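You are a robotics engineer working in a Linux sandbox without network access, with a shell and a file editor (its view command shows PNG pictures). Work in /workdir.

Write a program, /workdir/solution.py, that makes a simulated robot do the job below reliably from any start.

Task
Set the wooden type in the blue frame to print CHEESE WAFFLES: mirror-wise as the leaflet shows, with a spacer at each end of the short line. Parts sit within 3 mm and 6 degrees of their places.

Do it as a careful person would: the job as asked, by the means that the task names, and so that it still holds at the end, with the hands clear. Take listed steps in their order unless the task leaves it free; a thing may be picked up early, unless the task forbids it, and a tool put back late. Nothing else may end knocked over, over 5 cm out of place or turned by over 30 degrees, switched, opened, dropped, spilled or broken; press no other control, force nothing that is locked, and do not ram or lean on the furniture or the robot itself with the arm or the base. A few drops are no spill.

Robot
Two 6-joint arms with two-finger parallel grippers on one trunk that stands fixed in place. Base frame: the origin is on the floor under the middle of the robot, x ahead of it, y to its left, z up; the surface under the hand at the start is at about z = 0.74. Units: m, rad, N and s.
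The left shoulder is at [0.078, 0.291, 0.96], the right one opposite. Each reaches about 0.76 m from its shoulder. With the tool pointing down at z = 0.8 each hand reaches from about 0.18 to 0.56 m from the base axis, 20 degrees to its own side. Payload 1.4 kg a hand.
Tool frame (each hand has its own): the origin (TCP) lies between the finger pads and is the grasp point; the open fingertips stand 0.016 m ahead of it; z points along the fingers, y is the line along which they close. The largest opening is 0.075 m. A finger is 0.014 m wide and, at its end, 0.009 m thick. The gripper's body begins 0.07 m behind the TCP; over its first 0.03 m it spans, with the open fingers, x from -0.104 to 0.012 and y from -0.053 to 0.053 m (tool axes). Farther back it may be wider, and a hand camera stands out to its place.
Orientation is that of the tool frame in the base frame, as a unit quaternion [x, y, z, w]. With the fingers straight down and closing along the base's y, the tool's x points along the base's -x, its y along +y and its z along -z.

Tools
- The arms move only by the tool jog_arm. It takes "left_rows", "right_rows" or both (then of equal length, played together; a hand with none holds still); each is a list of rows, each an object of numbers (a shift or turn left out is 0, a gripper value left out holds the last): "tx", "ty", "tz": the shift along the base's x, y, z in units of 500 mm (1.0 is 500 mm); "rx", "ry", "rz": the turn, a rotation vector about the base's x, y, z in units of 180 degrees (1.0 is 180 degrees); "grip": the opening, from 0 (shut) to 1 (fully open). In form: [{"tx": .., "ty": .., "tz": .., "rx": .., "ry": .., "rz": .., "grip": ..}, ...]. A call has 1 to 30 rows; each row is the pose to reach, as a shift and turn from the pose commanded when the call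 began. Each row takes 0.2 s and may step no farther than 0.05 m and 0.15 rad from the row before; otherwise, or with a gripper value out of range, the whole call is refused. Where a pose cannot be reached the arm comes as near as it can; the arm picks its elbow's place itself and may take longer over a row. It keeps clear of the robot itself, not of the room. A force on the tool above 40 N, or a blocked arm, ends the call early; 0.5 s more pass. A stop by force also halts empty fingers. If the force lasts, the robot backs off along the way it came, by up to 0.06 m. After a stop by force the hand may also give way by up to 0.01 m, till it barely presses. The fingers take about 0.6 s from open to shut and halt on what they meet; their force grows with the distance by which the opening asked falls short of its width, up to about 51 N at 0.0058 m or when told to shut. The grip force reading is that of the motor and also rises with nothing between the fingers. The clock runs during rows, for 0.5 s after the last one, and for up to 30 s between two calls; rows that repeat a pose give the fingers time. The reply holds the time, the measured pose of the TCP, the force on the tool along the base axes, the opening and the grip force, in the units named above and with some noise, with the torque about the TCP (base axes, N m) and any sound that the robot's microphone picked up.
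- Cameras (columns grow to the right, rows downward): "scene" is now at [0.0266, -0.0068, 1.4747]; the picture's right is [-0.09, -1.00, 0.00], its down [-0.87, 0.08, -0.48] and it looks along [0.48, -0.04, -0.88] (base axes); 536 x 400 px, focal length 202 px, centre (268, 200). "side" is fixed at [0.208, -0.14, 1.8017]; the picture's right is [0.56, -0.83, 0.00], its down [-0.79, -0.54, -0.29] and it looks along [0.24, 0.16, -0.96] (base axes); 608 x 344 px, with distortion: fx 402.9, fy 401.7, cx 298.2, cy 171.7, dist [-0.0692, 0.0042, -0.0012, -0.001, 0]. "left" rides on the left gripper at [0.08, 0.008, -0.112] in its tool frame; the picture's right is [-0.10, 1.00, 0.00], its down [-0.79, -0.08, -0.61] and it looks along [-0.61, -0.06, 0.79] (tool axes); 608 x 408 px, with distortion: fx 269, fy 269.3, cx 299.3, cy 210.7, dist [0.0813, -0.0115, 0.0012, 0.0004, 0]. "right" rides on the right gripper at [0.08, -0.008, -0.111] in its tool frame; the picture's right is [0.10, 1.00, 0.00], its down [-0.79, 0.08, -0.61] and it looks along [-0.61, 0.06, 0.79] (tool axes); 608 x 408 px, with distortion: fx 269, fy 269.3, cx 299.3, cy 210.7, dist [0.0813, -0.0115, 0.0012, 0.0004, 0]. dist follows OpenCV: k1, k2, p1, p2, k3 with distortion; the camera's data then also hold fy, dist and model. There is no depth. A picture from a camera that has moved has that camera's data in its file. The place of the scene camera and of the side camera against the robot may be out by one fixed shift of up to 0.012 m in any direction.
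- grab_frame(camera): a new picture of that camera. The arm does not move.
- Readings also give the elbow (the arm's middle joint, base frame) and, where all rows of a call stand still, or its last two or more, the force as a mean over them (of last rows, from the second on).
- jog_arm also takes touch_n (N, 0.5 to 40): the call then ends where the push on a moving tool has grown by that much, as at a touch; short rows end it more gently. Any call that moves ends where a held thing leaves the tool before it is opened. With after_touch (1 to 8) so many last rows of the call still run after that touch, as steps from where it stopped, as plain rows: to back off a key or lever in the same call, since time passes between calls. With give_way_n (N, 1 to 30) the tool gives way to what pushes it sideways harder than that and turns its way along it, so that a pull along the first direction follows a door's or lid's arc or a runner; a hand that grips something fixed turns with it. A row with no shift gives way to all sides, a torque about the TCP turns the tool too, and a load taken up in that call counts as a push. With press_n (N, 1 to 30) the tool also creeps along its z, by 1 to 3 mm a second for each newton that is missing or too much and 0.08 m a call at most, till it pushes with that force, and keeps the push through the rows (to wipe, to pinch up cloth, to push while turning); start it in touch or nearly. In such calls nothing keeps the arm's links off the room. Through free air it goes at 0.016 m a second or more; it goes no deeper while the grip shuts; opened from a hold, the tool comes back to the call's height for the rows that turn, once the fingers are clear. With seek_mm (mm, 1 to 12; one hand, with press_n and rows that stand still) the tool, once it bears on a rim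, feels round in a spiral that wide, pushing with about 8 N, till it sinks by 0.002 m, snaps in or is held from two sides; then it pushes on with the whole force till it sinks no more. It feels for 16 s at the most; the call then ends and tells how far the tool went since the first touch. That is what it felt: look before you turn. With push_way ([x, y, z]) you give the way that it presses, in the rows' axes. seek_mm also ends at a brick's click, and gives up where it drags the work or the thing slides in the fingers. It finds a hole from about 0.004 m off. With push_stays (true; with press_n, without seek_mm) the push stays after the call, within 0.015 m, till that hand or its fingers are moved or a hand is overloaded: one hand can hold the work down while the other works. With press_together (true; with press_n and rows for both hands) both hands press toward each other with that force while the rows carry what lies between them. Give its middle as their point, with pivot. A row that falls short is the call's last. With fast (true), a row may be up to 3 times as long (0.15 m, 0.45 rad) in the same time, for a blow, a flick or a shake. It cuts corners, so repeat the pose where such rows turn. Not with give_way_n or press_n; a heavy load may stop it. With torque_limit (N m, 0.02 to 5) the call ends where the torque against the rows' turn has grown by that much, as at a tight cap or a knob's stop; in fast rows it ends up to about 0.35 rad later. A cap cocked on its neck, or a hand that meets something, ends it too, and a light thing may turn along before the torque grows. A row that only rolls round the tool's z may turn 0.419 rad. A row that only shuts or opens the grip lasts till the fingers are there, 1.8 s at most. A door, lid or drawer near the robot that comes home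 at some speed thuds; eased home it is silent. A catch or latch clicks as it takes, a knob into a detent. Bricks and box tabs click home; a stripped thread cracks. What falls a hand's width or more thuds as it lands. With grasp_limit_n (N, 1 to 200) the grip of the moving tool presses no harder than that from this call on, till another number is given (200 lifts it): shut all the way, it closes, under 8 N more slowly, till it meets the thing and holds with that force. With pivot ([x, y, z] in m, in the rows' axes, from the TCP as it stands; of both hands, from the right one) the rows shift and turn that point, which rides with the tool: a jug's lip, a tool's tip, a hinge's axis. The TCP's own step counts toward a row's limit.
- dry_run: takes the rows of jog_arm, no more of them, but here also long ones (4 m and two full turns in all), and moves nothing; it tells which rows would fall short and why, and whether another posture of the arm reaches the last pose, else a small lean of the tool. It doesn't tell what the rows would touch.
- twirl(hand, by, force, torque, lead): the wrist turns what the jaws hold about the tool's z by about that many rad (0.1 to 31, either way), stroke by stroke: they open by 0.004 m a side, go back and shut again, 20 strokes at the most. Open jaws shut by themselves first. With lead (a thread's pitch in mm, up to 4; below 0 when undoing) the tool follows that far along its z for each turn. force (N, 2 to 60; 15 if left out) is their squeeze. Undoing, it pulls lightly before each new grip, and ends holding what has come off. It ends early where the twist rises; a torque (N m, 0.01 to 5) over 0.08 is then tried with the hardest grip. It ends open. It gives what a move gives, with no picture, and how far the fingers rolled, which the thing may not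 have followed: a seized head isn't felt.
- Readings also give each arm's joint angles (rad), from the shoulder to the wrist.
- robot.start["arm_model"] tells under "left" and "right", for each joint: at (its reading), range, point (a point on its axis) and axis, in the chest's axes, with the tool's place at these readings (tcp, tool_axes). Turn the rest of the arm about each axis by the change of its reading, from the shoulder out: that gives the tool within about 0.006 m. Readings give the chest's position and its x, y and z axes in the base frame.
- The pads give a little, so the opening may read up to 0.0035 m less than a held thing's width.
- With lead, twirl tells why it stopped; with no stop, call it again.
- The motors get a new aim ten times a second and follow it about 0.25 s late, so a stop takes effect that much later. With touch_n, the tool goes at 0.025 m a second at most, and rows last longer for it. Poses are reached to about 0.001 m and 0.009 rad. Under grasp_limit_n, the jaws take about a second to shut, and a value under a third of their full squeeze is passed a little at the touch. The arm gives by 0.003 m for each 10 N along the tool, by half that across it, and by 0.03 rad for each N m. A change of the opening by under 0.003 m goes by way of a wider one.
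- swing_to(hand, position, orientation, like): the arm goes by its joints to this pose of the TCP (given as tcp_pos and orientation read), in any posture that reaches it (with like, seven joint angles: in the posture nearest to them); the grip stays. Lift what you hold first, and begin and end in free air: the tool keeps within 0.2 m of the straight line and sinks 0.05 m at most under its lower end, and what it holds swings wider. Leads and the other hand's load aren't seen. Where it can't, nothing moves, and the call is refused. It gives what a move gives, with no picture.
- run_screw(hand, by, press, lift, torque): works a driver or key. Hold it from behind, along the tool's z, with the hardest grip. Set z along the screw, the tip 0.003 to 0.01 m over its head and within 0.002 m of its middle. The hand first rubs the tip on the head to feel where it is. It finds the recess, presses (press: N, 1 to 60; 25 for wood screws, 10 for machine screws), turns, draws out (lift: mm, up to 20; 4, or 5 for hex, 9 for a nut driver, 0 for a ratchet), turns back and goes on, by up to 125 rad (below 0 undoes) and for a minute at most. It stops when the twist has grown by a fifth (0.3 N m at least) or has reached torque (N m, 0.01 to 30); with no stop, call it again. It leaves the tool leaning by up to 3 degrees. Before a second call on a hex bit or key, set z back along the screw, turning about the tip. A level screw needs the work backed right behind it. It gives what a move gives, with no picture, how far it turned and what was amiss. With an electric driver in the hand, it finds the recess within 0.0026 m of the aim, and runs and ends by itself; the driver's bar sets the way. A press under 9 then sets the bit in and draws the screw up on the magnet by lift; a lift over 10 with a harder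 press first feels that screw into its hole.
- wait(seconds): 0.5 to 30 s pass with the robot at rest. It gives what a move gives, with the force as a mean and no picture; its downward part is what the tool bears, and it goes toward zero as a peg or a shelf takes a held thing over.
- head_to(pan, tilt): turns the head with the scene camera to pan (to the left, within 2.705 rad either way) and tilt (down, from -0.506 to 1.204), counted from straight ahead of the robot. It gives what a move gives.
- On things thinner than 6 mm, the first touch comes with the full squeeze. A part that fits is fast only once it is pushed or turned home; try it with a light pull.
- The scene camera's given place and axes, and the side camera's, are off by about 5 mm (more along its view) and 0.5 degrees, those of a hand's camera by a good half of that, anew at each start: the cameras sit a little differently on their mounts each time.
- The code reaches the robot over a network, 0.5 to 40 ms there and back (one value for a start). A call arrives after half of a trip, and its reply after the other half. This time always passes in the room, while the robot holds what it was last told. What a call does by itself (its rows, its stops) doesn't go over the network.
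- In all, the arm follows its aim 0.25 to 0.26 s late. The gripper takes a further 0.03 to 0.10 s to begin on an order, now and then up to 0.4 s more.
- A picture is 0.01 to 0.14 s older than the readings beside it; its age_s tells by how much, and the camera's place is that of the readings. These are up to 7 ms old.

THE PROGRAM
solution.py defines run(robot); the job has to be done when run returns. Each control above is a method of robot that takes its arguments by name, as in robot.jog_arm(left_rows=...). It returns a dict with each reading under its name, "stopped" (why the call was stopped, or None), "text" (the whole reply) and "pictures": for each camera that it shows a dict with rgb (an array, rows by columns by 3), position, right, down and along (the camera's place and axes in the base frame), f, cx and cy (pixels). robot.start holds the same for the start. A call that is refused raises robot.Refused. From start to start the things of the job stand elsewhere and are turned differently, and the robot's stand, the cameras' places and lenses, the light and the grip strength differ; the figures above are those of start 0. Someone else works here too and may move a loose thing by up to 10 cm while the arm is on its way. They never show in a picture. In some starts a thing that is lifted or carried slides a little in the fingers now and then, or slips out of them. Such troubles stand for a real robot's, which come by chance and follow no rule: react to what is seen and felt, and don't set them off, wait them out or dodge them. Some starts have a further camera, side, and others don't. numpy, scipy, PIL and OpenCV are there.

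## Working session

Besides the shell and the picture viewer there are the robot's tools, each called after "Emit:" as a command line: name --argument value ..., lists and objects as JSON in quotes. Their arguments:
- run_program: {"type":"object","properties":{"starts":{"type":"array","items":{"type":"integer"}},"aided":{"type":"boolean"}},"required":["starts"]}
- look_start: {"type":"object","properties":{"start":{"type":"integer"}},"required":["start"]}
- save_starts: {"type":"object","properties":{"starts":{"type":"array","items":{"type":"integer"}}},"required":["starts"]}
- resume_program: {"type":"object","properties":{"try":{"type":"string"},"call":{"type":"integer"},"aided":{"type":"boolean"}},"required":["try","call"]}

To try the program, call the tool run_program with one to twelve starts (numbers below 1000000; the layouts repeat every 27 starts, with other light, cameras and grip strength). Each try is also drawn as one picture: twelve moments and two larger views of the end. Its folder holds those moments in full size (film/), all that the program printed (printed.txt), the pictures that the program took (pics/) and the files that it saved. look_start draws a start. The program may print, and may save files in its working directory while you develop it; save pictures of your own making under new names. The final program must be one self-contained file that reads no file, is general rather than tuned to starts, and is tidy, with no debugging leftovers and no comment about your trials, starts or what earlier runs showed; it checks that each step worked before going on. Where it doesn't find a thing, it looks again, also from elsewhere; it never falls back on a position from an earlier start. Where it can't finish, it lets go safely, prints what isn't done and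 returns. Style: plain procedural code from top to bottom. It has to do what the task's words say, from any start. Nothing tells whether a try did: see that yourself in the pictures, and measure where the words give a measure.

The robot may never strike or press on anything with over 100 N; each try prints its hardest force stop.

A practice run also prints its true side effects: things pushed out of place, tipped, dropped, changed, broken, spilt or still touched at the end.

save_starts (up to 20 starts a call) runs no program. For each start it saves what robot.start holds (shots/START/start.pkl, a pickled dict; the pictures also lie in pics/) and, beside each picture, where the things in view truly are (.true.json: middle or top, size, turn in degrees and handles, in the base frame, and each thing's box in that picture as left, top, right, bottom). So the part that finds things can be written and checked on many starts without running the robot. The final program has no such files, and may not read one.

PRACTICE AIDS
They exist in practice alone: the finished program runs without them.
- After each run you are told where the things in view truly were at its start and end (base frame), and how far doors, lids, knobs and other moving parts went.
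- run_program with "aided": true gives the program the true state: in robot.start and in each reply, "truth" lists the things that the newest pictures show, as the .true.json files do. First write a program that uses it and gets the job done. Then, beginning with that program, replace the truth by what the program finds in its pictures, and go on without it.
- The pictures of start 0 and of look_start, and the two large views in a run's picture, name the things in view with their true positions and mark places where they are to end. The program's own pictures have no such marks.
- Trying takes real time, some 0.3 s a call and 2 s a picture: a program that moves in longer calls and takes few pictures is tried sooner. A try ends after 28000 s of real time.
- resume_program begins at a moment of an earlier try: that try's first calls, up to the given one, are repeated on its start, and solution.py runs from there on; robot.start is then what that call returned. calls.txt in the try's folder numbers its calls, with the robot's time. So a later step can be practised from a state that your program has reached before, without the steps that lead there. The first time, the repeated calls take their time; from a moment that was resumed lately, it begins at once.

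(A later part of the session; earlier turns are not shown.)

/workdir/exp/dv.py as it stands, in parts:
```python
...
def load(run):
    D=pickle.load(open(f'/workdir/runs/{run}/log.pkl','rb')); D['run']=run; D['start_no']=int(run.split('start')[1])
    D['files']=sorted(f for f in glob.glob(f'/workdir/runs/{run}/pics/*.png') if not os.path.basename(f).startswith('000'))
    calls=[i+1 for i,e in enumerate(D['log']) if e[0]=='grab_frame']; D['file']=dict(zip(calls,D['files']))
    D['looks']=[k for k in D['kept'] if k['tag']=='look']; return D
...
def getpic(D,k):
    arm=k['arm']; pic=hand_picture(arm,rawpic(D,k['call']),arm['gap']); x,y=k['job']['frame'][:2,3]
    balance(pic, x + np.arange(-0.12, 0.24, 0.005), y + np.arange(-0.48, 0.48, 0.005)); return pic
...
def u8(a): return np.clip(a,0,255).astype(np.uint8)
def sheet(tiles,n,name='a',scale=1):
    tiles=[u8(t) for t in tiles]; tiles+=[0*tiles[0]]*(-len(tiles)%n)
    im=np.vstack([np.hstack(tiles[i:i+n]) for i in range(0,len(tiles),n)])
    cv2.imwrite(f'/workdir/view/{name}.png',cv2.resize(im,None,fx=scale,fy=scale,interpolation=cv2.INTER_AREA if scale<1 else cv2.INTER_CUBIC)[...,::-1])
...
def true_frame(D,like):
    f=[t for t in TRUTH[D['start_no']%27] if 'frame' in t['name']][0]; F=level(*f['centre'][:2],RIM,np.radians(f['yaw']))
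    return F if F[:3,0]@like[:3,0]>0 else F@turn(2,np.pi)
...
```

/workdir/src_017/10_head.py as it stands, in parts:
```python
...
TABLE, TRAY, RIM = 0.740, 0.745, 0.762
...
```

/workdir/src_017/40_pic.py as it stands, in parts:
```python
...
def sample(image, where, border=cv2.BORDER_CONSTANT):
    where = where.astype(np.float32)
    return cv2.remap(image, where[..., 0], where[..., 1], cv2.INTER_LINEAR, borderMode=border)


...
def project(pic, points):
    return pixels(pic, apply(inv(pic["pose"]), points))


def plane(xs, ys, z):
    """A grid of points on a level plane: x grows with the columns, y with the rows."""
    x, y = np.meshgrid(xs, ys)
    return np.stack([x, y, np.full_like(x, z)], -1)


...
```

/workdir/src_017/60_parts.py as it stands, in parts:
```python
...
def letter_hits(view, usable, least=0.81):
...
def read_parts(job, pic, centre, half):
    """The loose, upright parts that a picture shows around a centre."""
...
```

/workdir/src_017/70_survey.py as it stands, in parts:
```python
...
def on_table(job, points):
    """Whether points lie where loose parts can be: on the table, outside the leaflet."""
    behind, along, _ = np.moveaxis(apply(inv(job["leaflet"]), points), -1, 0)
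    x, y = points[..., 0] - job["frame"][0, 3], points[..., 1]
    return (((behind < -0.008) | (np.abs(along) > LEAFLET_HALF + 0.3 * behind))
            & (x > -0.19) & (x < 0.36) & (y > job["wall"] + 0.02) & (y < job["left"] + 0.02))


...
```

Emit:
run_program --starts '[69,70,30,33,34,38,41,46,47,48,50,40]' --aided true

```text
start 69: the program ran to its end; ended at 1240 s after 688 calls; force stops 0; side effects: none; picture: runs/018_start69/film.png
truly, at the start (base frame, m): type frame middle [0.51, -0.112, 0.751], turned -93.0 degrees; letter c block middle [0.48, -0.244, 0.752], turned 20.0 degrees; letter h block middle [0.586, -0.255, 0.752], turned -39.0 degrees; letter e block middle [0.451, 0.137, 0.757], turned -177.0 degrees; letter e block middle [0.461, -0.317, 0.757], turned 32.0 degrees; letter s block middle [0.662, -0.081, 0.752], turned -45.0 degrees; letter e block middle [0.669, -0.16, 0.752], turned 169.0 degrees; letter w block middle [0.491, 0.083, 0.757], turned -66.0 degrees; letter a block middle [0.436, 0.053, 0.757], turned 4.0 degrees; letter f block middle [0.609, -0.158, 0.752], turned -93.0 degrees; letter f block middle [0.376, -0.044, 0.752], turned -154.0 degrees; letter l block middle [0.45, -0.39, 0.757], turned 114.0 degrees; letter e block middle [0.45, 0.227, 0.752], turned 61.0 degrees; letter s block middle [0.708, -0.484, 0.752], turned 176.0 degrees; metal spacer middle [0.403, -0.243, 0.75], turned -107.0 degrees; metal spacer middle [0.55, 0.24, 0.75], turned -83.0 degrees
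truly, at the end (base frame, m): type frame middle [0.51, -0.112, 0.751], turned -93.0 degrees; letter c block middle [0.535, -0.169, 0.764], turned -93.0 degrees; letter h block middle [0.536, -0.147, 0.764], turned 87.0 degrees; letter e block middle [0.538, -0.103, 0.764], turned -93.0 degrees; letter e block middle [0.537, -0.125, 0.764], turned -93.0 degrees; letter s block middle [0.539, -0.081, 0.764], turned -94.0 degrees; letter e block middle [0.486, -0.068, 0.764], turned -93.0 degrees; letter w block middle [0.48, -0.178, 0.764], turned -93.0 degrees; letter a block middle [0.482, -0.156, 0.764], turned -93.0 degrees; letter f block middle [0.484, -0.112, 0.764], turned -93.0 degrees; letter f block middle [0.483, -0.134, 0.764], turned -93.0 degrees; letter l block middle [0.485, -0.09, 0.764], turned -93.0 degrees; letter e block middle [0.54, -0.059, 0.764], turned -94.0 degrees; letter s block middle [0.486, -0.046, 0.764], turned -93.0 degrees; metal spacer middle [0.534, -0.186, 0.762], turned -93.0 degrees; metal spacer middle [0.541, -0.042, 0.762], turned -92.0 degrees
Both lines are set.

start 70: the program ran to its end; ended at 1173 s after 675 calls; force stops 0; side effects: none; picture: runs/018_start70/film.png
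truly, at the start (base frame, m): type frame middle [0.322, -0.088, 0.751], turned 30.0 degrees; letter c block middle [0.288, -0.224, 0.752], turned 93.0 degrees; letter h block middle [0.367, -0.285, 0.757], turned -7.0 degrees; letter e block middle [0.311, 0.139, 0.757], turned -130.0 degrees; letter e block middle [0.223, -0.405, 0.752], turned -44.0 degrees; letter s block middle [0.492, -0.214, 0.752], turned 172.0 degrees; letter e block middle [0.331, 0.303, 0.752], turned -45.0 degrees; letter w block middle [0.533, 0.204, 0.752], turned -115.0 degrees; letter a block middle [0.464, -0.042, 0.752], turned 95.0 degrees; letter f block middle [0.413, -0.475, 0.752], turned 154.0 degrees; letter f block middle [0.509, 0.067, 0.752], turned 176.0 degrees; letter l block middle [0.298, -0.496, 0.752], turned -98.0 degrees; letter e block middle [0.486, -0.138, 0.752], turned 14.0 degrees; letter s block middle [0.321, -0.384, 0.757], turned 112.0 degrees; metal spacer middle [0.224, -0.309, 0.75], turned -73.0 degrees; metal spacer middle [0.508, 0.138, 0.75], turned 125.0 degrees
truly, at the end (base frame, m): type frame middle [0.322, -0.088, 0.751], turned 30.0 degrees; letter c block middle [0.287, -0.139, 0.764], turned -150.0 degrees; letter h block middle [0.306, -0.128, 0.764], turned 30.0 degrees; letter e block middle [0.344, -0.106, 0.764], turned -150.0 degrees; letter e block middle [0.345, -0.043, 0.764], turned -149.0 degrees; letter s block middle [0.364, -0.032, 0.764], turned -149.0 degrees; letter e block middle [0.325, -0.117, 0.764], turned -150.0 degrees; letter w block middle [0.25, -0.098, 0.764], turned -150.0 degrees; letter a block middle [0.269, -0.087, 0.764], turned -150.0 degrees; letter f block middle [0.288, -0.076, 0.764], turned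 -149.0 degrees; letter f block middle [0.307, -0.065, 0.764], turned -149.0 degrees; letter l block middle [0.326, -0.054, 0.764], turned -149.0 degrees; letter e block middle [0.382, -0.084, 0.764], turned -150.0 degrees; letter s block middle [0.363, -0.095, 0.764], turned -150.0 degrees; metal spacer middle [0.397, -0.075, 0.762], turned 31.0 degrees; metal spacer middle [0.273, -0.148, 0.762], turned -150.0 degrees
Both lines are set.

start 30: the program ran to its end; ended at 1167 s after 653 calls; force stops 0; side effects: none; picture: runs/018_start30/film.png
truly, at the start (base frame, m): type frame middle [0.45, -0.114, 0.751], turned -89.0 degrees; letter c block middle [0.348, -0.49, 0.752], turned -102.0 degrees; letter h block middle [0.438, -0.319, 0.757], turned 70.0 degrees; letter e block middle [0.324, -0.006, 0.752], turned -119.0 degrees; letter e block middle [0.606, -0.338, 0.752], turned -23.0 degrees; letter s block middle [0.354, -0.162, 0.752], turned 98.0 degrees; letter e block middle [0.601, 0.031, 0.752], turned -125.0 degrees; letter w block middle [0.612, 0.092, 0.752], turned 67.0 degrees; letter a block middle [0.476, 0.303, 0.752], turned 138.0 degrees; letter f block middle [0.582, -0.112, 0.752], turned 12.0 degrees; letter f block middle [0.42, 0.084, 0.757], turned -21.0 degrees; letter l block middle [0.59, -0.169, 0.752], turned 106.0 degrees; letter e block middle [0.318, 0.145, 0.752], turned 175.0 degrees; letter s block middle [0.321, -0.236, 0.752], turned 171.0 degrees; metal spacer middle [0.342, -0.09, 0.75], turned -112.0 degrees; metal spacer middle [0.564, 0.122, 0.75], turned 175.0 degrees
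truly, at the end (base frame, m): type frame middle [0.45, -0.114, 0.751], turned -89.0 degrees; letter c block middle [0.477, -0.169, 0.764], turned -89.0 degrees; letter h block middle [0.477, -0.147, 0.764], turned 91.0 degrees; letter e block middle [0.477, -0.125, 0.764], turned -89.0 degrees; letter e block middle [0.476, -0.059, 0.764], turned -89.0 degrees; letter s block middle [0.422, -0.049, 0.764], turned 91.0 degrees; letter e block middle [0.422, -0.071, 0.764], turned -89.0 degrees; letter w block middle [0.424, -0.181, 0.764], turned -89.0 degrees; letter a block middle [0.424, -0.159, 0.764], turned -89.0 degrees; letter f block middle [0.423, -0.115, 0.764], turned -89.0 degrees; letter f block middle [0.423, -0.137, 0.764], turned -89.0 degrees; letter l block middle [0.423, -0.093, 0.764], turned -89.0 degrees; letter e block middle [0.477, -0.103, 0.764], turned -89.0 degrees; letter s block middle [0.476, -0.081, 0.764], turned -89.0 degrees; metal spacer middle [0.478, -0.186, 0.762], turned 91.0 degrees; metal spacer middle [0.476, -0.043, 0.762], turned 90.0 degrees
Both lines are set.

start 33: the program ran to its end; ended at 1060 s after 591 calls; force stops 0; side effects: none; picture: runs/018_start33/film.png
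truly, at the start (base frame, m): type frame middle [0.373, 0.027, 0.751], turned -126.0 degrees; letter c block middle [0.386, -0.24, 0.757], turned -159.0 degrees; letter h block middle [0.549, -0.27, 0.752], turned 69.0 degrees; letter e block middle [0.267, 0.2, 0.752], turned -154.0 degrees; letter e block middle [0.455, -0.335, 0.752], turned -84.0 degrees; letter s block middle [0.401, -0.144, 0.757], turned -161.0 degrees; letter e block middle [0.268, 0.352, 0.752], turned -119.0 degrees; letter w block middle [0.538, 0.174, 0.752], turned -34.0 degrees; letter a block middle [0.524, -0.01, 0.752], turned 109.0 degrees; letter f block middle [0.439, -0.203, 0.757], turned -22.0 degrees; letter f block middle [0.522, 0.092, 0.752], turned -109.0 degrees; letter l block middle [0.534, -0.116, 0.752], turned 116.0 degrees; letter e block middle [0.321, 0.439, 0.752], turned -36.0 degrees; letter s block middle [0.539, -0.062, 0.752], turned -121.0 degrees; metal spacer middle [0.33, -0.19, 0.755], turned 100.0 degrees; metal spacer middle [0.566, 0.308, 0.75], turned 129.0 degrees
truly, at the end (base frame, m): type frame middle [0.373, 0.027, 0.751], turned -126.0 degrees; letter c block middle [0.362, -0.034, 0.764], turned -126.0 degrees; letter h block middle [0.375, -0.016, 0.764], turned 54.0 degrees; letter e block middle [0.426, 0.056, 0.764], turned -127.0 degrees; letter e block middle [0.401, 0.02, 0.764], turned -126.0 degrees; letter s block middle [0.413, 0.038, 0.764], turned -126.0 degrees; letter e block middle [0.376, 0.078, 0.764], turned -126.0 degrees; letter w block middle [0.312, -0.011, 0.764], turned -126.0 degrees; letter a block middle [0.325, 0.006, 0.764], turned -126.0 degrees; letter f block middle [0.35, 0.042, 0.764], turned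 -126.0 degrees; letter f block middle [0.337, 0.024, 0.764], turned -126.0 degrees; letter l block middle [0.363, 0.06, 0.764], turned -126.0 degrees; letter e block middle [0.388, 0.002, 0.764], turned -126.0 degrees; letter s block middle [0.389, 0.096, 0.764], turned -126.0 degrees; metal spacer middle [0.353, -0.047, 0.762], turned -126.0 degrees; metal spacer middle [0.436, 0.069, 0.762], turned 52.0 degrees
Both lines are set.

start 34: the program ran to its end; ended at 1072 s after 602 calls; force stops 0; side effects: none; picture: runs/018_start34/film.png
truly, at the start (base frame, m): type frame middle [0.384, -0.079, 0.751], turned -90.0 degrees; letter c block middle [0.373, -0.301, 0.757], turned -173.0 degrees; letter h block middle [0.492, -0.15, 0.752], turned 165.0 degrees; letter e block middle [0.543, -0.012, 0.752], turned 98.0 degrees; letter e block middle [0.317, -0.474, 0.752], turned 119.0 degrees; letter s block middle [0.529, -0.284, 0.752], turned 68.0 degrees; letter e block middle [0.332, 0.329, 0.752], turned 106.0 degrees; letter w block middle [0.414, 0.268, 0.752], turned -106.0 degrees; letter a block middle [0.539, 0.044, 0.752], turned 93.0 degrees; letter f block middle [0.491, -0.087, 0.752], turned -152.0 degrees; letter f block middle [0.278, 0.093, 0.752], turned -92.0 degrees; letter l block middle [0.597, -0.305, 0.752], turned -72.0 degrees; letter e block middle [0.543, 0.175, 0.752], turned 119.0 degrees; letter s block middle [0.415, -0.494, 0.752], turned -42.0 degrees; metal spacer middle [0.292, -0.166, 0.75], turned 158.0 degrees; metal spacer middle [0.537, 0.242, 0.75], turned -140.0 degrees
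truly, at the end (base frame, m): type frame middle [0.384, -0.079, 0.751], turned -90.0 degrees; letter c block middle [0.411, -0.135, 0.764], turned -90.0 degrees; letter h block middle [0.411, -0.113, 0.764], turned -90.0 degrees; letter e block middle [0.357, -0.036, 0.764], turned -90.0 degrees; letter e block middle [0.411, -0.091, 0.764], turned -90.0 degrees; letter s block middle [0.357, -0.014, 0.764], turned 90.0 degrees; letter e block middle [0.411, -0.069, 0.764], turned -90.0 degrees; letter w block middle [0.357, -0.146, 0.764], turned -90.0 degrees; letter a block middle [0.357, -0.124, 0.764], turned -90.0 degrees; letter f block middle [0.357, -0.102, 0.764], turned -90.0 degrees; letter f block middle [0.357, -0.08, 0.764], turned -90.0 degrees; letter l block middle [0.357, -0.058, 0.764], turned -90.0 degrees; letter e block middle [0.411, -0.025, 0.764], turned -90.0 degrees; letter s block middle [0.411, -0.047, 0.764], turned 90.0 degrees; metal spacer middle [0.411, -0.152, 0.762], turned 90.0 degrees; metal spacer middle [0.411, -0.009, 0.762], turned 90.0 degrees
Both lines are set.

start 38: the program ran to its end; ended at 1036 s after 605 calls; force stops 0; side effects: none; picture: runs/018_start38/film.png
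truly, at the start (base frame, m): type frame middle [0.385, -0.118, 0.751], turned -86.0 degrees; letter c block middle [0.509, -0.017, 0.752], turned 69.0 degrees; letter h block middle [0.282, -0.16, 0.752], turned 123.0 degrees; letter e block middle [0.501, -0.166, 0.752], turned -138.0 degrees; letter e block middle [0.273, -0.429, 0.752], turned 118.0 degrees; letter s block middle [0.386, -0.39, 0.757], turned -19.0 degrees; letter e block middle [0.28, -0.019, 0.752], turned -19.0 degrees; letter w block middle [0.281, 0.182, 0.752], turned 179.0 degrees; letter a block middle [0.552, -0.12, 0.752], turned -144.0 degrees; letter f block middle [0.336, -0.492, 0.752], turned 122.0 degrees; letter f block middle [0.273, 0.084, 0.752], turned -52.0 degrees; letter l block middle [0.513, -0.457, 0.752], turned -51.0 degrees; letter e block middle [0.387, 0.078, 0.757], turned -175.0 degrees; letter s block middle [0.525, -0.345, 0.752], turned -10.0 degrees; metal spacer middle [0.286, -0.219, 0.75], turned 134.0 degrees; metal spacer middle [0.614, 0.264, 0.75], turned 96.0 degrees
truly, at the end (base frame, m): type frame middle [0.385, -0.118, 0.751], turned -86.0 degrees; letter c block middle [0.416, -0.172, 0.764], turned -86.0 degrees; letter h block middle [0.414, -0.15, 0.764], turned -86.0 degrees; letter e block middle [0.412, -0.128, 0.764], turned -86.0 degrees; letter e block middle [0.355, -0.077, 0.764], turned -86.0 degrees; letter s block middle [0.409, -0.084, 0.764], turned 94.0 degrees; letter e block middle [0.407, -0.062, 0.764], turned -86.0 degrees; letter w block middle [0.363, -0.187, 0.764], turned -86.0 degrees; letter a block middle [0.361, -0.165, 0.764], turned -86.0 degrees; letter f block middle [0.36, -0.143, 0.764], turned -86.0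 degrees; letter f block middle [0.358, -0.121, 0.764], turned -86.0 degrees; letter l block middle [0.356, -0.099, 0.764], turned -86.0 degrees; letter e block middle [0.411, -0.106, 0.764], turned -86.0 degrees; letter s block middle [0.353, -0.055, 0.764], turned 94.0 degrees; metal spacer middle [0.417, -0.188, 0.762], turned 94.0 degrees; metal spacer middle [0.406, -0.046, 0.762], turned -86.0 degrees
Both lines are set.

start 41: the program ran to its end; ended at 1189 s after 659 calls; force stops 0; side effects: none; picture: runs/018_start41/film.png
truly, at the start (base frame, m): type frame middle [0.432, -0.151, 0.751], turned -92.0 degrees; letter c block middle [0.422, -0.554, 0.752], turned 77.0 degrees; letter h block middle [0.428, -0.427, 0.757], turned -150.0 degrees; letter e block middle [0.426, 0.065, 0.757], turned 12.0 degrees; letter e block middle [0.57, -0.412, 0.752], turned 12.0 degrees; letter s block middle [0.486, -0.587, 0.752], turned -98.0 degrees; letter e block middle [0.459, 0.247, 0.752], turned 177.0 degrees; letter w block middle [0.593, 0.042, 0.752], turned -36.0 degrees; letter a block middle [0.392, 0.224, 0.752], turned -46.0 degrees; letter f block middle [0.571, -0.197, 0.752], turned 51.0 degrees; letter f block middle [0.546, 0.225, 0.752], turned 89.0 degrees; letter l block middle [0.594, -0.264, 0.752], turned 151.0 degrees; letter e block middle [0.327, -0.046, 0.752], turned -176.0 degrees; letter s block middle [0.551, -0.134, 0.752], turned 165.0 degrees; metal spacer middle [0.386, -0.368, 0.755], turned 61.0 degrees; metal spacer middle [0.618, -0.037, 0.75], turned -89.0 degrees
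truly, at the end (base frame, m): type frame middle [0.432, -0.151, 0.751], turned -92.0 degrees; letter c block middle [0.456, -0.208, 0.764], turned -92.0 degrees; letter h block middle [0.458, -0.186, 0.764], turned -92.0 degrees; letter e block middle [0.459, -0.142, 0.764], turned -92.0 degrees; letter e block middle [0.406, -0.107, 0.764], turned -92.0 degrees; letter s block middle [0.407, -0.085, 0.764], turned 88.0 degrees; letter e block middle [0.461, -0.098, 0.764], turned -92.0 degrees; letter w block middle [0.402, -0.217, 0.764], turned -92.0 degrees; letter a block middle [0.403, -0.195, 0.764], turned -92.0 degrees; letter f block middle [0.405, -0.151, 0.764], turned -92.0 degrees; letter f block middle [0.404, -0.173, 0.764], turned -92.0 degrees; letter l block middle [0.406, -0.129, 0.764], turned -92.0 degrees; letter e block middle [0.458, -0.164, 0.764], turned -92.0 degrees; letter s block middle [0.46, -0.12, 0.764], turned -92.0 degrees; metal spacer middle [0.456, -0.225, 0.762], turned -92.0 degrees; metal spacer middle [0.461, -0.082, 0.762], turned 88.0 degrees
Both lines are set.

start 46: the program ran to its end; ended at 1625 s after 815 calls; force stops 0; side effects: none; picture: runs/018_start46/film.png
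truly, at the start (base frame, m): type frame middle [0.436, -0.164, 0.751], turned -89.0 degrees; letter c block middle [0.348, -0.503, 0.752], turned -13.0 degrees; letter h block middle [0.316, -0.42, 0.752], turned 65.0 degrees; letter e block middle [0.322, 0.044, 0.752], turned -86.0 degrees; letter e block middle [0.589, -0.166, 0.752], turned 84.0 degrees; letter s block middle [0.625, -0.407, 0.752], turned 36.0 degrees; letter e block middle [0.622, -0.102, 0.752], turned 98.0 degrees; letter w block middle [0.399, 0.262, 0.752], turned -12.0 degrees; letter a block middle [0.326, -0.069, 0.752], turned -39.0 degrees; letter f block middle [0.537, -0.105, 0.752], turned 58.0 degrees; letter f block middle [0.341, 0.232, 0.752], turned -36.0 degrees; letter l block middle [0.437, -0.382, 0.757], turned 108.0 degrees; letter e block middle [0.564, 0.249, 0.752], turned 70.0 degrees; letter s block middle [0.495, -0.399, 0.757], turned 50.0 degrees; metal spacer middle [0.348, -0.217, 0.75], turned -44.0 degrees; metal spacer middle [0.608, 0.034, 0.75], turned -1.0 degrees
truly, at the end (base frame, m): type frame middle [0.436, -0.164, 0.751], turned -89.0 degrees; letter c block middle [0.464, -0.219, 0.764], turned -89.0 degrees; letter h block middle [0.464, -0.197, 0.764], turned -89.0 degrees; letter e block middle [0.464, -0.175, 0.764], turned -89.0 degrees; letter e block middle [0.463, -0.109, 0.764], turned -89.0 degrees; letter s block middle [0.625, -0.407, 0.752], turned 36.0 degrees; letter e block middle [0.622, -0.102, 0.752], turned 98.0 degrees; letter w block middle [0.41, -0.231, 0.764], turned -89.0 degrees; letter a block middle [0.41, -0.209, 0.764], turned -89.0 degrees; letter f block middle [0.409, -0.187, 0.764], turned -89.0 degrees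; letter f block middle [0.341, 0.232, 0.752], turned -36.0 degrees; letter l block middle [0.441, -0.384, 0.757], turned 108.0 degrees; letter e block middle [0.463, -0.153, 0.764], turned -89.0 degrees; letter s block middle [0.463, -0.131, 0.764], turned 91.0 degrees; metal spacer middle [0.464, -0.236, 0.762], turned -89.0 degrees; metal spacer middle [0.462, -0.092, 0.762], turned 90.0 degrees
Not set, or not seen to sit right: F (place 4 of WAFFLES), L (place 5 of WAFFLES), E (place 6 of WAFFLES), S (place 7 of WAFFLES)

start 47: the program ran to its end; ended at 1056 s after 583 calls; force stops 0; side effects: none; picture: runs/018_start47/film.png
truly, at the start (base frame, m): type frame middle [0.402, -0.005, 0.751], turned 95.0 degrees; letter c block middle [0.537, -0.135, 0.752], turned -172.0 degrees; letter h block middle [0.475, -0.418, 0.752], turned -26.0 degrees; letter e block middle [0.529, -0.039, 0.752], turned -104.0 degrees; letter e block middle [0.265, -0.185, 0.752], turned -70.0 degrees; letter s block middle [0.55, -0.346, 0.752], turned 35.0 degrees; letter e block middle [0.311, 0.188, 0.757], turned 9.0 degrees; letter w block middle [0.326, 0.365, 0.752], turned -124.0 degrees; letter a block middle [0.295, 0.041, 0.752], turned 78.0 degrees; letter f block middle [0.574, -0.236, 0.752], turned -131.0 degrees; letter f block middle [0.467, 0.377, 0.752], turned 81.0 degrees; letter l block middle [0.37, -0.407, 0.752], turned 58.0 degrees; letter e block middle [0.63, 0.211, 0.752], turned -146.0 degrees; letter s block middle [0.266, -0.286, 0.752], turned -126.0 degrees; metal spacer middle [0.311, -0.091, 0.75], turned 4.0 degrees; metal spacer middle [0.545, 0.362, 0.75], turned -26.0 degrees
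truly, at the end (base frame, m): type frame middle [0.402, -0.005, 0.751], turned 95.0 degrees; letter c block middle [0.433, -0.058, 0.764], turned -85.0 degrees; letter h block middle [0.432, -0.036, 0.764], turned 95.0 degrees; letter e block middle [0.43, -0.015, 0.764], turned -85.0 degrees; letter e block middle [0.424, 0.051, 0.764], turned -84.0 degrees; letter s block middle [0.426, 0.029, 0.764], turned 95.0 degrees; letter e block middle [0.428, 0.007, 0.764], turned -85.0 degrees; letter w block middle [0.381, -0.074, 0.764], turned -85.0 degrees; letter a block middle [0.379, -0.052, 0.764], turned -85.0 degrees; letter f block middle [0.375, -0.008, 0.764], turned -85.0 degrees; letter f block middle [0.377, -0.03, 0.764], turned -85.0 degrees; letter l block middle [0.373, 0.014, 0.764], turned -85.0 degrees; letter e block middle [0.371, 0.036, 0.764], turned -85.0 degrees; letter s block middle [0.369, 0.058, 0.764], turned -85.0 degrees; metal spacer middle [0.435, -0.075, 0.762], turned 95.0 degrees; metal spacer middle [0.422, 0.069, 0.762], turned -81.0 degrees
Both lines are set.

start 48: the program ran to its end; ended at 1068 s after 609 calls; force stops 0; side effects: none; picture: runs/018_start48/film.png
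truly, at the start (base frame, m): type frame middle [0.399, -0.106, 0.751], turned -91.0 degrees; letter c block middle [0.494, 0.005, 0.752], turned 0.0 degrees; letter h block middle [0.574, -0.327, 0.752], turned 157.0 degrees; letter e block middle [0.524, -0.147, 0.752], turned -10.0 degrees; letter e block middle [0.276, -0.088, 0.752], turned -147.0 degrees; letter s block middle [0.523, -0.34, 0.752], turned 177.0 degrees; letter e block middle [0.302, 0.015, 0.752], turned -120.0 degrees; letter w block middle [0.297, 0.295, 0.752], turned -119.0 degrees; letter a block middle [0.33, 0.1, 0.757], turned -1.0 degrees; letter f block middle [0.31, -0.491, 0.752], turned 21.0 degrees; letter f block middle [0.286, 0.242, 0.752], turned -52.0 degrees; letter l block middle [0.442, -0.481, 0.752], turned 73.0 degrees; letter e block middle [0.561, 0.066, 0.752], turned 81.0 degrees; letter s block middle [0.54, -0.217, 0.752], turned 149.0 degrees; metal spacer middle [0.29, -0.132, 0.75], turned -64.0 degrees; metal spacer middle [0.487, 0.284, 0.75], turned -135.0 degrees
truly, at the end (base frame, m): type frame middle [0.399, -0.106, 0.751], turned -91.0 degrees; letter c block middle [0.425, -0.163, 0.764], turned -91.0 degrees; letter h block middle [0.425, -0.141, 0.764], turned -91.0 degrees; letter e block middle [0.426, -0.053, 0.764], turned -91.0 degrees; letter e block middle [0.426, -0.097, 0.764], turned -91.0 degrees; letter s block middle [0.372, -0.041, 0.764], turned -91.0 degrees; letter e block middle [0.426, -0.119, 0.764], turned -91.0 degrees; letter w block middle [0.371, -0.173, 0.764], turned -91.0 degrees; letter a block middle [0.371, -0.151, 0.764], turned -91.0 degrees; letter f block middle [0.372, -0.129, 0.764], turned -91.0 degrees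; letter f block middle [0.372, -0.107, 0.764], turned -91.0 degrees; letter l block middle [0.372, -0.085, 0.764], turned -91.0 degrees; letter e block middle [0.373, -0.063, 0.764], turned -91.0 degrees; letter s block middle [0.426, -0.075, 0.764], turned -91.0 degrees; metal spacer middle [0.425, -0.179, 0.762], turned 89.0 degrees; metal spacer middle [0.427, -0.036, 0.762], turned 89.0 degrees
Both lines are set.

start 50: the program ran to its end; ended at 1571 s after 905 calls; force stops 0; side effects: none; picture: runs/018_start50/film.png
truly, at the start (base frame, m): type frame middle [0.388, -0.15, 0.751], turned -90.0 degrees; letter c block middle [0.283, -0.234, 0.752], turned 14.0 degrees; letter h block middle [0.276, -0.49, 0.752], turned 135.0 degrees; letter e block middle [0.382, 0.044, 0.757], turned 120.0 degrees; letter e block middle [0.441, -0.027, 0.752], turned -82.0 degrees; letter s block middle [0.508, -0.187, 0.752], turned 32.0 degrees; letter e block middle [0.286, -0.088, 0.752], turned -27.0 degrees; letter w block middle [0.505, -0.052, 0.752], turned 45.0 degrees; letter a block middle [0.351, 0.262, 0.752], turned 130.0 degrees; letter f block middle [0.345, -0.335, 0.757], turned 39.0 degrees; letter f block middle [0.574, 0.047, 0.752], turned 17.0 degrees; letter l block middle [0.322, -0.5, 0.752], turned 6.0 degrees; letter e block middle [0.295, 0.218, 0.752], turned -174.0 degrees; letter s block middle [0.493, -0.268, 0.752], turned -78.0 degrees; metal spacer middle [0.358, -0.387, 0.755], turned -161.0 degrees; metal spacer middle [0.525, 0.207, 0.75], turned -173.0 degrees
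truly, at the end (base frame, m): type frame middle [0.388, -0.15, 0.751], turned -90.0 degrees; letter c block middle [0.415, -0.206, 0.764], turned -90.0 degrees; letter h block middle [0.415, -0.184, 0.764], turned 91.0 degrees; letter e block middle [0.415, -0.162, 0.764], turned -89.0 degrees; letter e block middle [0.415, -0.096, 0.764], turned -90.0 degrees; letter s block middle [0.361, -0.085, 0.764], turned 90.0 degrees; letter e block middle [0.415, -0.14, 0.764], turned -89.0 degrees; letter w block middle [0.361, -0.217, 0.764], turned -90.0 degrees; letter a block middle [0.361, -0.195, 0.764], turned -90.0 degrees; letter f block middle [0.361, -0.173, 0.764], turned -90.0 degrees; letter f block middle [0.361, -0.151, 0.764], turned -90.0 degrees; letter l block middle [0.361, -0.129, 0.764], turned -90.0 degrees; letter e block middle [0.361, -0.107, 0.764], turned -90.0 degrees; letter s block middle [0.415, -0.118, 0.764], turned 91.0 degrees; metal spacer middle [0.415, -0.223, 0.762], turned 90.0 degrees; metal spacer middle [0.415, -0.079, 0.762], turned 91.0 degrees
Both lines are set.

start 40: the program ran to its end; ended at 1274 s after 698 calls; force stops 0; side effects: none; picture: runs/018_start40/film.png
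truly, at the start (base frame, m): type frame middle [0.438, 0.039, 0.751], turned -91.0 degrees; letter c block middle [0.6, -0.334, 0.752], turned 2.0 degrees; letter h block middle [0.605, -0.04, 0.752], turned 131.0 degrees; letter e block middle [0.441, 0.354, 0.752], turned 172.0 degrees; letter e block middle [0.396, -0.189, 0.757], turned 47.0 degrees; letter s block middle [0.488, -0.406, 0.752], turned -14.0 degrees; letter e block middle [0.337, 0.088, 0.752], turned -72.0 degrees; letter w block middle [0.562, 0.412, 0.752], turned -148.0 degrees; letter a block middle [0.426, 0.199, 0.757], turned 176.0 degrees; letter f block middle [0.606, -0.226, 0.752], turned 144.0 degrees; letter f block middle [0.342, 0.022, 0.752], turned -161.0 degrees; letter l block middle [0.543, 0.046, 0.752], turned -150.0 degrees; letter e block middle [0.322, 0.18, 0.752], turned 37.0 degrees; letter s block middle [0.611, 0.103, 0.752], turned 29.0 degrees; metal spacer middle [0.477, -0.224, 0.755], turned -47.0 degrees; metal spacer middle [0.628, 0.247, 0.75], turned 93.0 degrees
truly, at the end (base frame, m): type frame middle [0.438, 0.039, 0.751], turned -91.0 degrees; letter c block middle [0.464, -0.018, 0.764], turned -91.0 degrees; letter h block middle [0.464, 0.004, 0.764], turned -92.0 degrees; letter e block middle [0.465, 0.048, 0.764], turned -92.0 degrees; letter e block middle [0.466, 0.092, 0.764], turned -92.0 degrees; letter s block middle [0.466, 0.07, 0.764], turned 88.0 degrees; letter e block middle [0.465, 0.026, 0.764], turned -92.0 degrees; letter w block middle [0.41, -0.028, 0.764], turned -91.0 degrees; letter a block middle [0.41, -0.006, 0.764], turned -91.0 degrees; letter f block middle [0.411, 0.038, 0.764], turned -91.0 degrees; letter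 f block middle [0.411, 0.016, 0.764], turned -91.0 degrees; letter l block middle [0.412, 0.06, 0.764], turned -91.0 degrees; letter e block middle [0.412, 0.082, 0.764], turned -91.0 degrees; letter s block middle [0.412, 0.105, 0.764], turned -91.0 degrees; metal spacer middle [0.463, -0.035, 0.762], turned 89.0 degrees; metal spacer middle [0.466, 0.109, 0.762], turned -93.0 degrees
Both lines are set.
```

```bash
cd /workdir; grep -n "PLAN\|DROP\|BAD\|NOT\|not seen\|map\|TAKE\|PROOF\|tamp\|blocked\|STOP\|TROUBLE" runs/018_start46/notes.txt | cut -c1-180 | awk 'NR==1 || NR>20' | head -70
```

```text
5:[70 121s] map C0.95 F0.94 H0.96 S0.96 S0.94 L0.92 P0.94 E0.92 A0.95 E0.91 _0.93 W0.95 O0.91 E0.95 U0.90 E0.92 _0.91
238:[439 818s] PROOF [-0.2  0.   2.   0.   0.   0.   0.  -0.3 -0.2  nan -0.2]
240:[442 828s]   tamped H [ 0.7  0.5 -0.1  3.9 -2.7 -1.8]
252:[446 836s] PROOF [-0.   0.   0.   0.2  0.   0.   0.  -0.4 -0.2  nan -0.2]
264:[448 838s] PROOF [-0.2  0.   0.   0.2  0.   0.   0.  -0.3 -0.2  nan -0.2]
276:[450 840s] PROOF [-0.2  0.   0.   0.2  0.   0.   0.  -0.4 -0.2  nan  0. ]
277:[450 840s] TAKE OUT F (place 3 of WAFFLES)
291:[465 871s] PROOF [-0.1  0.   0.   0.   0.   0.   0.  -0.4 -0.2  nan]
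302:[467 873s] PROOF [-0.1  0.   0.   0.2  0.   0.   0.  -0.5  0.   nan]
313:[469 874s] PROOF [-0.1  0.   0.2  0.2  0.2  0.   0.  -0.2  0.   nan]
324:[471 876s] PROOF [-0.3  0.   0.   0.   0.   0.  -0.2 -0.4 -0.2  nan]
325:[471 876s] TAKE OUT A (place 2 of WAFFLES)
338:[486 906s] PROOF [-0.2  0.   0.   0.2  0.   0.   0.  -0.4  0. ]
339:[486 906s] PLAN A right True 0.0315 [0. 0.] 0.0315 [ 0.3932 -0.3348]
356:[510 953s] PLAN F right True 0.0315 [0. 0.] 0.0315 [ 0.5428 -0.1857]
371:[569 1071s] map S0.94 _0.64 E0.93 L0.92 P0.91 L0.84 O0.91 U0.90 _0.63
372:[569 1071s] TROUBLE
384:[572 1080s] PROOF [-0.1  0.   0.   0.2  0.   0.   0.  -0.5  0.   0.4  0. ]
385:[609 1159s] map E0.92 S0.95 _0.67 L0.90 U0.91 O0.91 _0.62
386:[609 1159s] TROUBLE
398:[612 1168s] PROOF [-0.1  0.   0.2  0.   0.   0.   0.  -0.4  0.   0.2 -0.2]
399:[651 1249s] map E0.94 S0.94 P0.91 L0.95 U0.93 O0.95
400:[651 1249s] TROUBLE
412:[654 1257s] PROOF [-0.2  0.   0.2  0.   0.   0.   0.  -0.2  0.   0.4 -0.2]
413:[691 1337s] map P0.96 L0.94 S0.91 _0.64 E0.94 O0.92 _0.66 U0.91
414:[691 1337s] TROUBLE
426:[694 1346s] PROOF [-0.2  0.   0.2  0.   0.   0.   0.  -0.5  0.   0.4 -0.2]
427:[731 1430s] map S0.93 P0.94 O0.96 E0.93 U0.86
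428:[731 1430s] TROUBLE
440:[734 1439s] PROOF [-0.2  0.   0.   0.2  0.   0.   0.  -0.5 -0.2  0.4  0. ]
441:[771 1520s] map L0.96 S0.95 E0.93 P0.91 O0.96 U0.92
442:[771 1520s] TROUBLE
454:[774 1528s] PROOF [-0.1  0.   0.2  0.   0.   0.   0.  -0.5  0.   0.4  0. ]
455:[811 1613s] map S0.95 L0.96 E0.94 P0.92 U0.90 O0.92
456:[811 1613s] TROUBLE
468:[814 1622s] PROOF [-0.1  0.   0.   0.2  0.   0.   0.  -0.4  0.   0.2 -0.2]
```

```bash
cd /workdir; grep -n "PLAN\|DROP\|BAD\|NOT\|not seen\|map\|TAKE\|PROOF\|tamp\|blocked\|STOP\|TROUBLE" runs/018_start50/notes.txt | cut -c1-150 | head -90; cd exp; python3 sm.py 018 -b
```

```text
5:[68 113s] map _0.96 L0.94 C0.95 S0.94 S0.94 H0.93 P0.92 F0.94 W0.92 E0.91 F0.90 U0.92 E0.89 E0.92 _0.93
6:[68 113s] PLAN _ right True 0.0 [0. 0.] 0.0 [ 0.3733 -0.3833]
22:[93 161s] PLAN C right True 0.3606 [9. 0.] 0.244 [ 0.2955 -0.2337]
37:[115 200s] PLAN H right False 1.0299 [0. 0.] 0.1 [ 0.2949 -0.4907]
43:[129 227s] PLAN H right True 0.0315 [0. 0.] 0.0315 [ 0.3698 -0.4297]
58:[151 266s] PLAN E right True 0.0315 [0. 0.] 0.0315 [0.3829 0.0529]
74:[174 310s] PLAN E right True 0.2634 [-8.  0.] 0.098 [ 0.2916 -0.0742]
89:[196 348s] PLAN S right True 0.0315 [0. 0.] 0.0315 [ 0.5071 -0.2567]
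105:[219 390s] PLAN E left True 1.4814 [-24.   0.] 0.294 [ 0.4443 -0.0145]
120:[242 434s] PLAN _ left True 0.4918 [-16.   0.] 0.4918 [0.5212 0.224 ]
126:[256 454s] BADGRIP
127:[257 455s] PLAN _ left True 1.3418 [-16.   0.] 0.4918 [0.5177 0.2263]
129:[259 458s] not seen _ [0.5177 0.2263 0.74  ]
130:[265 468s] map _0.87
131:[265 468s] PLAN _ left True 0.5829 [-24.   0.] 0.5829 [0.5765 0.1659]
138:[280 488s] BADGRIP
139:[281 489s] PLAN _ left True 1.3638 [-16.   0.] 0.4918 [0.5697 0.1637]
145:[295 508s] BADGRIP
146:[296 509s] PLAN _ left True 2.2234 [-16.   0.] 0.4918 [0.5699 0.1627]
156:[315 535s] BADGRIP
157:[316 536s] PLAN _ left False 3.0313 [-23.   0.] 0.38 [0.5704 0.1628]
167:[328 555s]   blocked [-1.5 -0.3 -5.4 -0.7 -3.  -1. ]
171:[339 567s] BADGRIP
172:[340 568s] PLAN _ left True 3.4756 [-16.   0.] 0.4918 [0.5738 0.1674]
178:[354 588s] BADGRIP
179:[355 589s] TROUBLE
187:[358 597s] PROOF [ 0.4  0.1 -0.1  0.3  nan -0.5 -0.1]
195:[360 599s] PROOF [ 0.4  0.  -0.2  0.4  0.  -0.2  0. ]
196:[360 599s] PLAN _ left False 3.8299 [0. 0.] 0.1 [0.5705 0.1632]
199:[365 610s] not seen _ [0.5705 0.1632 0.74  ]
200:[371 622s] map _0.87 F0.93
201:[371 622s] PLAN _ left False 4.3281 [-32.   0.] 0.8575 [0.5737 0.1667]
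209:[388 648s] BADGRIP
210:[389 649s] PLAN _ left False 4.6519 [17.  0.] 0.4 [0.5713 0.1616]
213:[393 656s] not seen _ [0.5713 0.1616 0.74  ]
214:[399 665s] map _0.89 U0.94
215:[399 665s] PLAN _ left True 3.3829 [-24.   0.] 0.5829 [0.5857 0.1685]
223:[415 689s] BADGRIP
224:[416 690s] PLAN _ left True 4.2329 [-24.   0.] 0.5829 [0.5842 0.1687]
245:[446 738s] PLAN W left False 1.4206 [-32.   0.] 0.485 [ 0.5036 -0.0321]
253:[462 764s] PLAN W right True 0.0 [0. 0.] 0.0 [0.3959 0.0538]
268:[522 872s] map P0.96 S0.94 F0.93 L0.90 F0.94 U0.90 O0.87
269:[522 872s] TROUBLE
279:[525 880s] PROOF [ 0.4  0.  -0.2  0.   0.   0.   0.   0.5 -0.2]
280:[564 950s] map P0.93 F0.93 L0.92 S0.97 F0.90 _0.65 O0.95 A0.91
281:[564 950s] PLAN A left False 1.0238 [0. 0.] 0.0 [0.3472 0.2743]
288:[579 976s] PLAN A right True 0.0315 [0. 0.] 0.0315 [0.3589 0.081 ]
303:[602 1019s] PLAN F right True 0.4225 [9. 0.] 0.244 [ 0.3602 -0.329 ]
318:[624 1058s] TROUBLE
330:[626 1061s] PROOF [ 0.3  0.   1.8  0.  -0.2  0.   0.2  0.6 -0.2  nan -0.2]
332:[629 1067s]   tamped H [ 0.2  0.5 -0.1  4.3  3.8  2.7]
344:[633 1072s] PROOF [ 0.7  0.   nan  0.  -0.2  0.   0.   0.2 -0.2  nan -0.2]
356:[635 1075s] PROOF [ 0.7  0.  -0.4  0.  -0.2  0.   0.  -0.1  0.   nan  0. ]
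368:[637 1078s] PROOF [ 0.6  0.   nan  0.  -0.2  0.   0.   0.1 -0.2  nan -0.2]
369:[637 1078s] TAKE OUT F (place 3 of WAFFLES)
383:[652 1104s] PROOF [ 0.3  0.  -0.2  0.  -0.2  0.   0.2 -0.1 -0.2  nan]
394:[654 1107s] PROOF [ 0.3  0.  -0.4  0.  -0.2  0.   0.   0.   0.   nan]
405:[656 1109s] PROOF [ 0.3  0.  -0.4  0.  -0.2  0.   0.2  0.3 -0.2  nan]
416:[658 1111s] PROOF [ 0.3  0.  -0.2  0.  -0.2  0.   0.2  0.2 -0.2  nan]
417:[658 1111s] TAKE OUT A (place 2 of WAFFLES)
430:[673 1140s] PROOF [ 0.5  0.1 -0.3  0.1 -0.1 -0.1  0.1  0.  -0.3]
431:[673 1140s] PLAN A right True 0.0315 [0. 0.] 0.0315 [ 0.3658 -0.3374]
447:[696 1183s] PLAN F right True 0.0725 [0. 0.] 0.0315 [ 0.4928 -0.0522]
467:[724 1229s] PLAN F left False 1.6803 [-32.   0.] 0.385 [0.5751 0.0606]
474:[740 1258s] PLAN F right True 0.0315 [0. 0.] 0.0315 [0.4005 0.0556]
492:[767 1306s] PLAN L right False 1.0105 [0. 0.] 0.1 [ 0.3411 -0.498 ]
498:[781 1330s] PLAN L right True 0.0315 [0. 0.] 0.0315 [ 0.3704 -0.4269]
513:[842 1453s] map L0.86 S0.94 P0.94 E0.89 _0.66 O0.90 U0.92
514:[842 1453s] PLAN E left False 1.076 [0. 0.] 0.1 [0.2905 0.2283]
520:[856 1482s] PLAN E right True 0.0315 [0. 0.] 0.0315 [0.3555 0.1015]
535:[879 1525s] PLAN S right True 0.196 [-16.   0.] 0.196 [ 0.5114 -0.1795]
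566:[904 1567s] PROOF [ 0.3  0.  -0.4  0.  -0.2  0.   0.   0.5 -0.4  0.2  0.2  0.   0.2  0.  -0.2]
38:323 Wr -0 w-1 dz  1 bias -0.1 -0.7 -0.8 | z 6 -8 -6 -10 -10 -9 -11 | y -5 -2 1 2 -1 -0 -0 | x -5 -4 -6 -5 -5 1 -0 | END  0.1 t6
38:367 Fr  0 w-1 dz -2 bias  0.7 -1.3  2.9 | z 6 -4 -4 -3 -4 -2 -3 | y -4 -0 1 2 0 2 -0 | x -6 -3 -4 -4 -4 2 -1 | END -0.1 t24
41:591 Lr-25 w-1 dz -3 bias  4.8 -1.0  2.0 | z 7 -12 -12 -12 -12 -11 -12 | y -7 -3 -2 -1 -2 -1 -3 | x -6 -4 -4 -6 -6 -1 -4 | END -1.4 t6
69:320 _r-24 w-1 dz -2 bias  5.4 -2.7  4.9 | z 2 -7 -5 -7 18 | y -1 -2 5 5 2 | x -2 -5 -6 -6 -7 | OUT
70:343 _r -0 w-1 dz -2 bias  2.1 -0.6  0.9 | z -6 -8 -8 -3 -3 13 | y -5 -4 -4 -1 -2 -2 | x 1 -2 -1 -1 -1 -1 | OUT
202 attempts 5 bad; bias mean [ 0.48 -0.46  0.47] std [1.47 0.67 1.69]
```

```bash
cd /workdir/exp; cat > v4.py <<'E'
from dv import *
# crops of a table spot in every look of a call range, with what the reader makes of them
D=load(sys.argv[1]); x,y,c0,c1=map(float,sys.argv[2:6]); T=[]
for k in D['looks']:
    if not c0<=k['call']<=c1: continue
    pic=getpic(D,k); off=k['job']['frame'][:2,3]-true_frame(D,k['job']['frame'])[:2,3]; P=np.array([x+off[0],y+off[1],.763]); u=project(pic,P)
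    if not (10<u[0]<598 and 10<u[1]<398): continue
    half=50; im=cv2.resize(u8(cv2.getRectSubPix(pic['rgb'],(2*half,2*half),tuple(u))),None,fx=2.5,fy=2.5,interpolation=cv2.INTER_CUBIC)
    job=dict(k['job']); parts=read_parts(job,pic,P[:2],(.045,.045)); eye=pic['pose'][:3,3]
    xs,ys=(np.arange(c-.04,c+.04,.001) for c in P[:2]); view=sample(pic['rgb'],project(pic,plane(xs,ys,RIM+.002)))
    h=sorted(letter_hits(view,np.ones(view.shape[:2],bool),.5))[-1:]
    c=view[30:50,30:50].reshape(-1,3); c=c[np.argsort(c[:,0])]
    print(k['call'],k['arm']['name'],[(p['kind'],round(float(p['score']),2)) for p in parts],[(a[1],round(float(a[0]),2)) for a in h],'dist',round(np.hypot(*(P-eye)[:2]),2),round(eye[2]-RIM,2),'free',sample(pic['free'],u[None,None]),'light',c[-80:].mean(0).round(),'dark',c[:40].mean(0).round(),on_table(job,P))
    cv2.putText(im,str(k['call']),(4,14),0,.5,(255,255,0)); T.append(im)
sheet(T[:15],5)
E
python3 v4.py 018_start46 .341 .232 30 620
```

```text
31 right [] [] dist 0.43 0.3 free [[0.]] light [40. 38. 36.] dark [37. 35. 34.] True
47 right [] [('F', 0.55)] dist 0.5 0.24 free [[1.]] light [163. 147. 124.] dark [65. 54. 36.] True
60 left [] [] dist 0.21 0.3 free [[1.]] light [177. 160. 129.] dark [59. 50. 37.] True
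62 left [] [] dist 0.06 0.3 free [[1.]] light [177. 163. 135.] dark [84. 75. 68.] True
66 left [] [] dist 0.14 0.3 free [[1.]] light [169. 153. 122.] dark [3. 2. 2.] True
68 left [] [] dist 0.17 0.3 free [[1.]] light [159. 150. 124.] dark [62. 53. 42.] True
172 left [('F', 0.9)] [('F', 0.9)] dist 0.21 0.17 free [[1.]] light [178. 151. 113.] dark [42. 33. 24.] True
187 right [] [] dist 0.26 0.17 free [[0.]] light [160. 156. 138.] dark [42. 39. 35.] True
210 left [] [('A', 0.55)] dist 0.26 0.17 free [[1.]] light [176. 157. 125.] dark [46. 38. 27.] True
349 right [] [] dist 0.4 0.17 free [[0.]] light [80. 76. 76.] dark [50. 47. 46.] True
352 left [] [] dist 0.06 0.17 free [[1.]] light [170. 152. 122.] dark [71. 64. 59.] True
415 right [] [('L', 0.51)] dist 0.46 0.15 free [[1.]] light [163. 151. 132.] dark [62. 54. 43.] True
439 right [] [('L', 0.53)] dist 0.56 0.3 free [[0.]] light [161. 156. 147.] dark [77. 68. 50.] True
446 right [] [('L', 0.51)] dist 0.56 0.3 free [[0.]] light [159. 156. 151.] dark [74. 67. 51.] True
448 right [] [('L', 0.54)] dist 0.57 0.3 free [[0.]] light [161. 155. 144.] dark [77. 69. 51.] True
450 right [] [('L', 0.54)] dist 0.56 0.3 free [[0.]] light [160. 156. 140.] dark [77. 69. 51.] True
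465 right [] [('L', 0.53)] dist 0.56 0.3 free [[0.]] light [162. 158. 146.] dark [76. 68. 50.] True
467 right [] [('L', 0.55)] dist 0.56 0.3 free [[0.]] light [161. 155. 143.] dark [76. 67. 50.] True
469 right [] [('L', 0.54)] dist 0.56 0.3 free [[0.]] light [162. 159. 153.] dark [78. 70. 52.] True
471 right [] [('L', 0.52)] dist 0.56 0.3 free [[0.]] light [161. 157. 147.] dark [74. 66. 49.] True
486 right [] [('L', 0.54)] dist 0.56 0.3 free [[0.]] light [162. 155. 138.] dark [79. 70. 51.] True
538 right [] [] dist 0.73 0.3 free [[0.]] light [159. 157. 153.] dark [73. 67. 54.] True
540 right [] [] dist 0.51 0.3 free [[0.]] light [75. 71. 71.] dark [23. 21. 18.] True
557 left [] [] dist 0.18 0.3 free [[1.]] light [167. 153. 125.] dark [57. 48. 35.] True
559 left [] [] dist 0.14 0.24 free [[1.]] light [169. 154. 122.] dark [63. 55. 46.] True
561 left [] [] dist 0.15 0.3 free [[1.]] light [169. 154. 122.] dark [61. 53. 46.] True
565 left [] [] dist 0.12 0.3 free [[1.]] light [165. 151. 125.] dark [56. 46. 33.] True
567 left [('_', 0.62)] [] dist 0.22 0.3 free [[1.]] light [175. 158. 127.] dark [60. 52. 43.] True
572 right [] [('L', 0.52)] dist 0.56 0.3 free [[0.]] light [158. 151. 136.] dark [74. 66. 50.] True
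580 right [] [] dist 0.45 0.3 free [[0.]] light [35. 33. 29.] dark [29. 28. 24.] True
588 right [] [] dist 0.53 0.3 free [[0.]] light [29. 26. 22.] dark [24. 22. 18.] True
597 left [] [] dist 0.28 0.3 free [[1.]] light [171. 155. 123.] dark [52. 43. 32.] True
599 left [] [] dist 0.07 0.3 free [[1.]] light [161. 148. 124.] dark [82. 75. 69.] True
605 left [] [] dist 0.15 0.3 free [[1.]] light [161. 150. 122.] dark [59. 48. 34.] True
607 left [] [] dist 0.21 0.3 free [[1.]] light [151. 147. 122.] dark [60. 51. 39.] True
609 left [('_', 0.67)] [] dist 0.23 0.3 free [[1.]] light [163. 154. 124.] dark [61. 52. 43.] True
612 right [] [] dist 0.56 0.3 free [[0.]] light [159. 158. 146.] dark [77. 69. 53.] True
620 right [] [] dist 0.41 0.3 free [[0.]] light [38. 36. 33.] dark [13. 11.  9.] True
```

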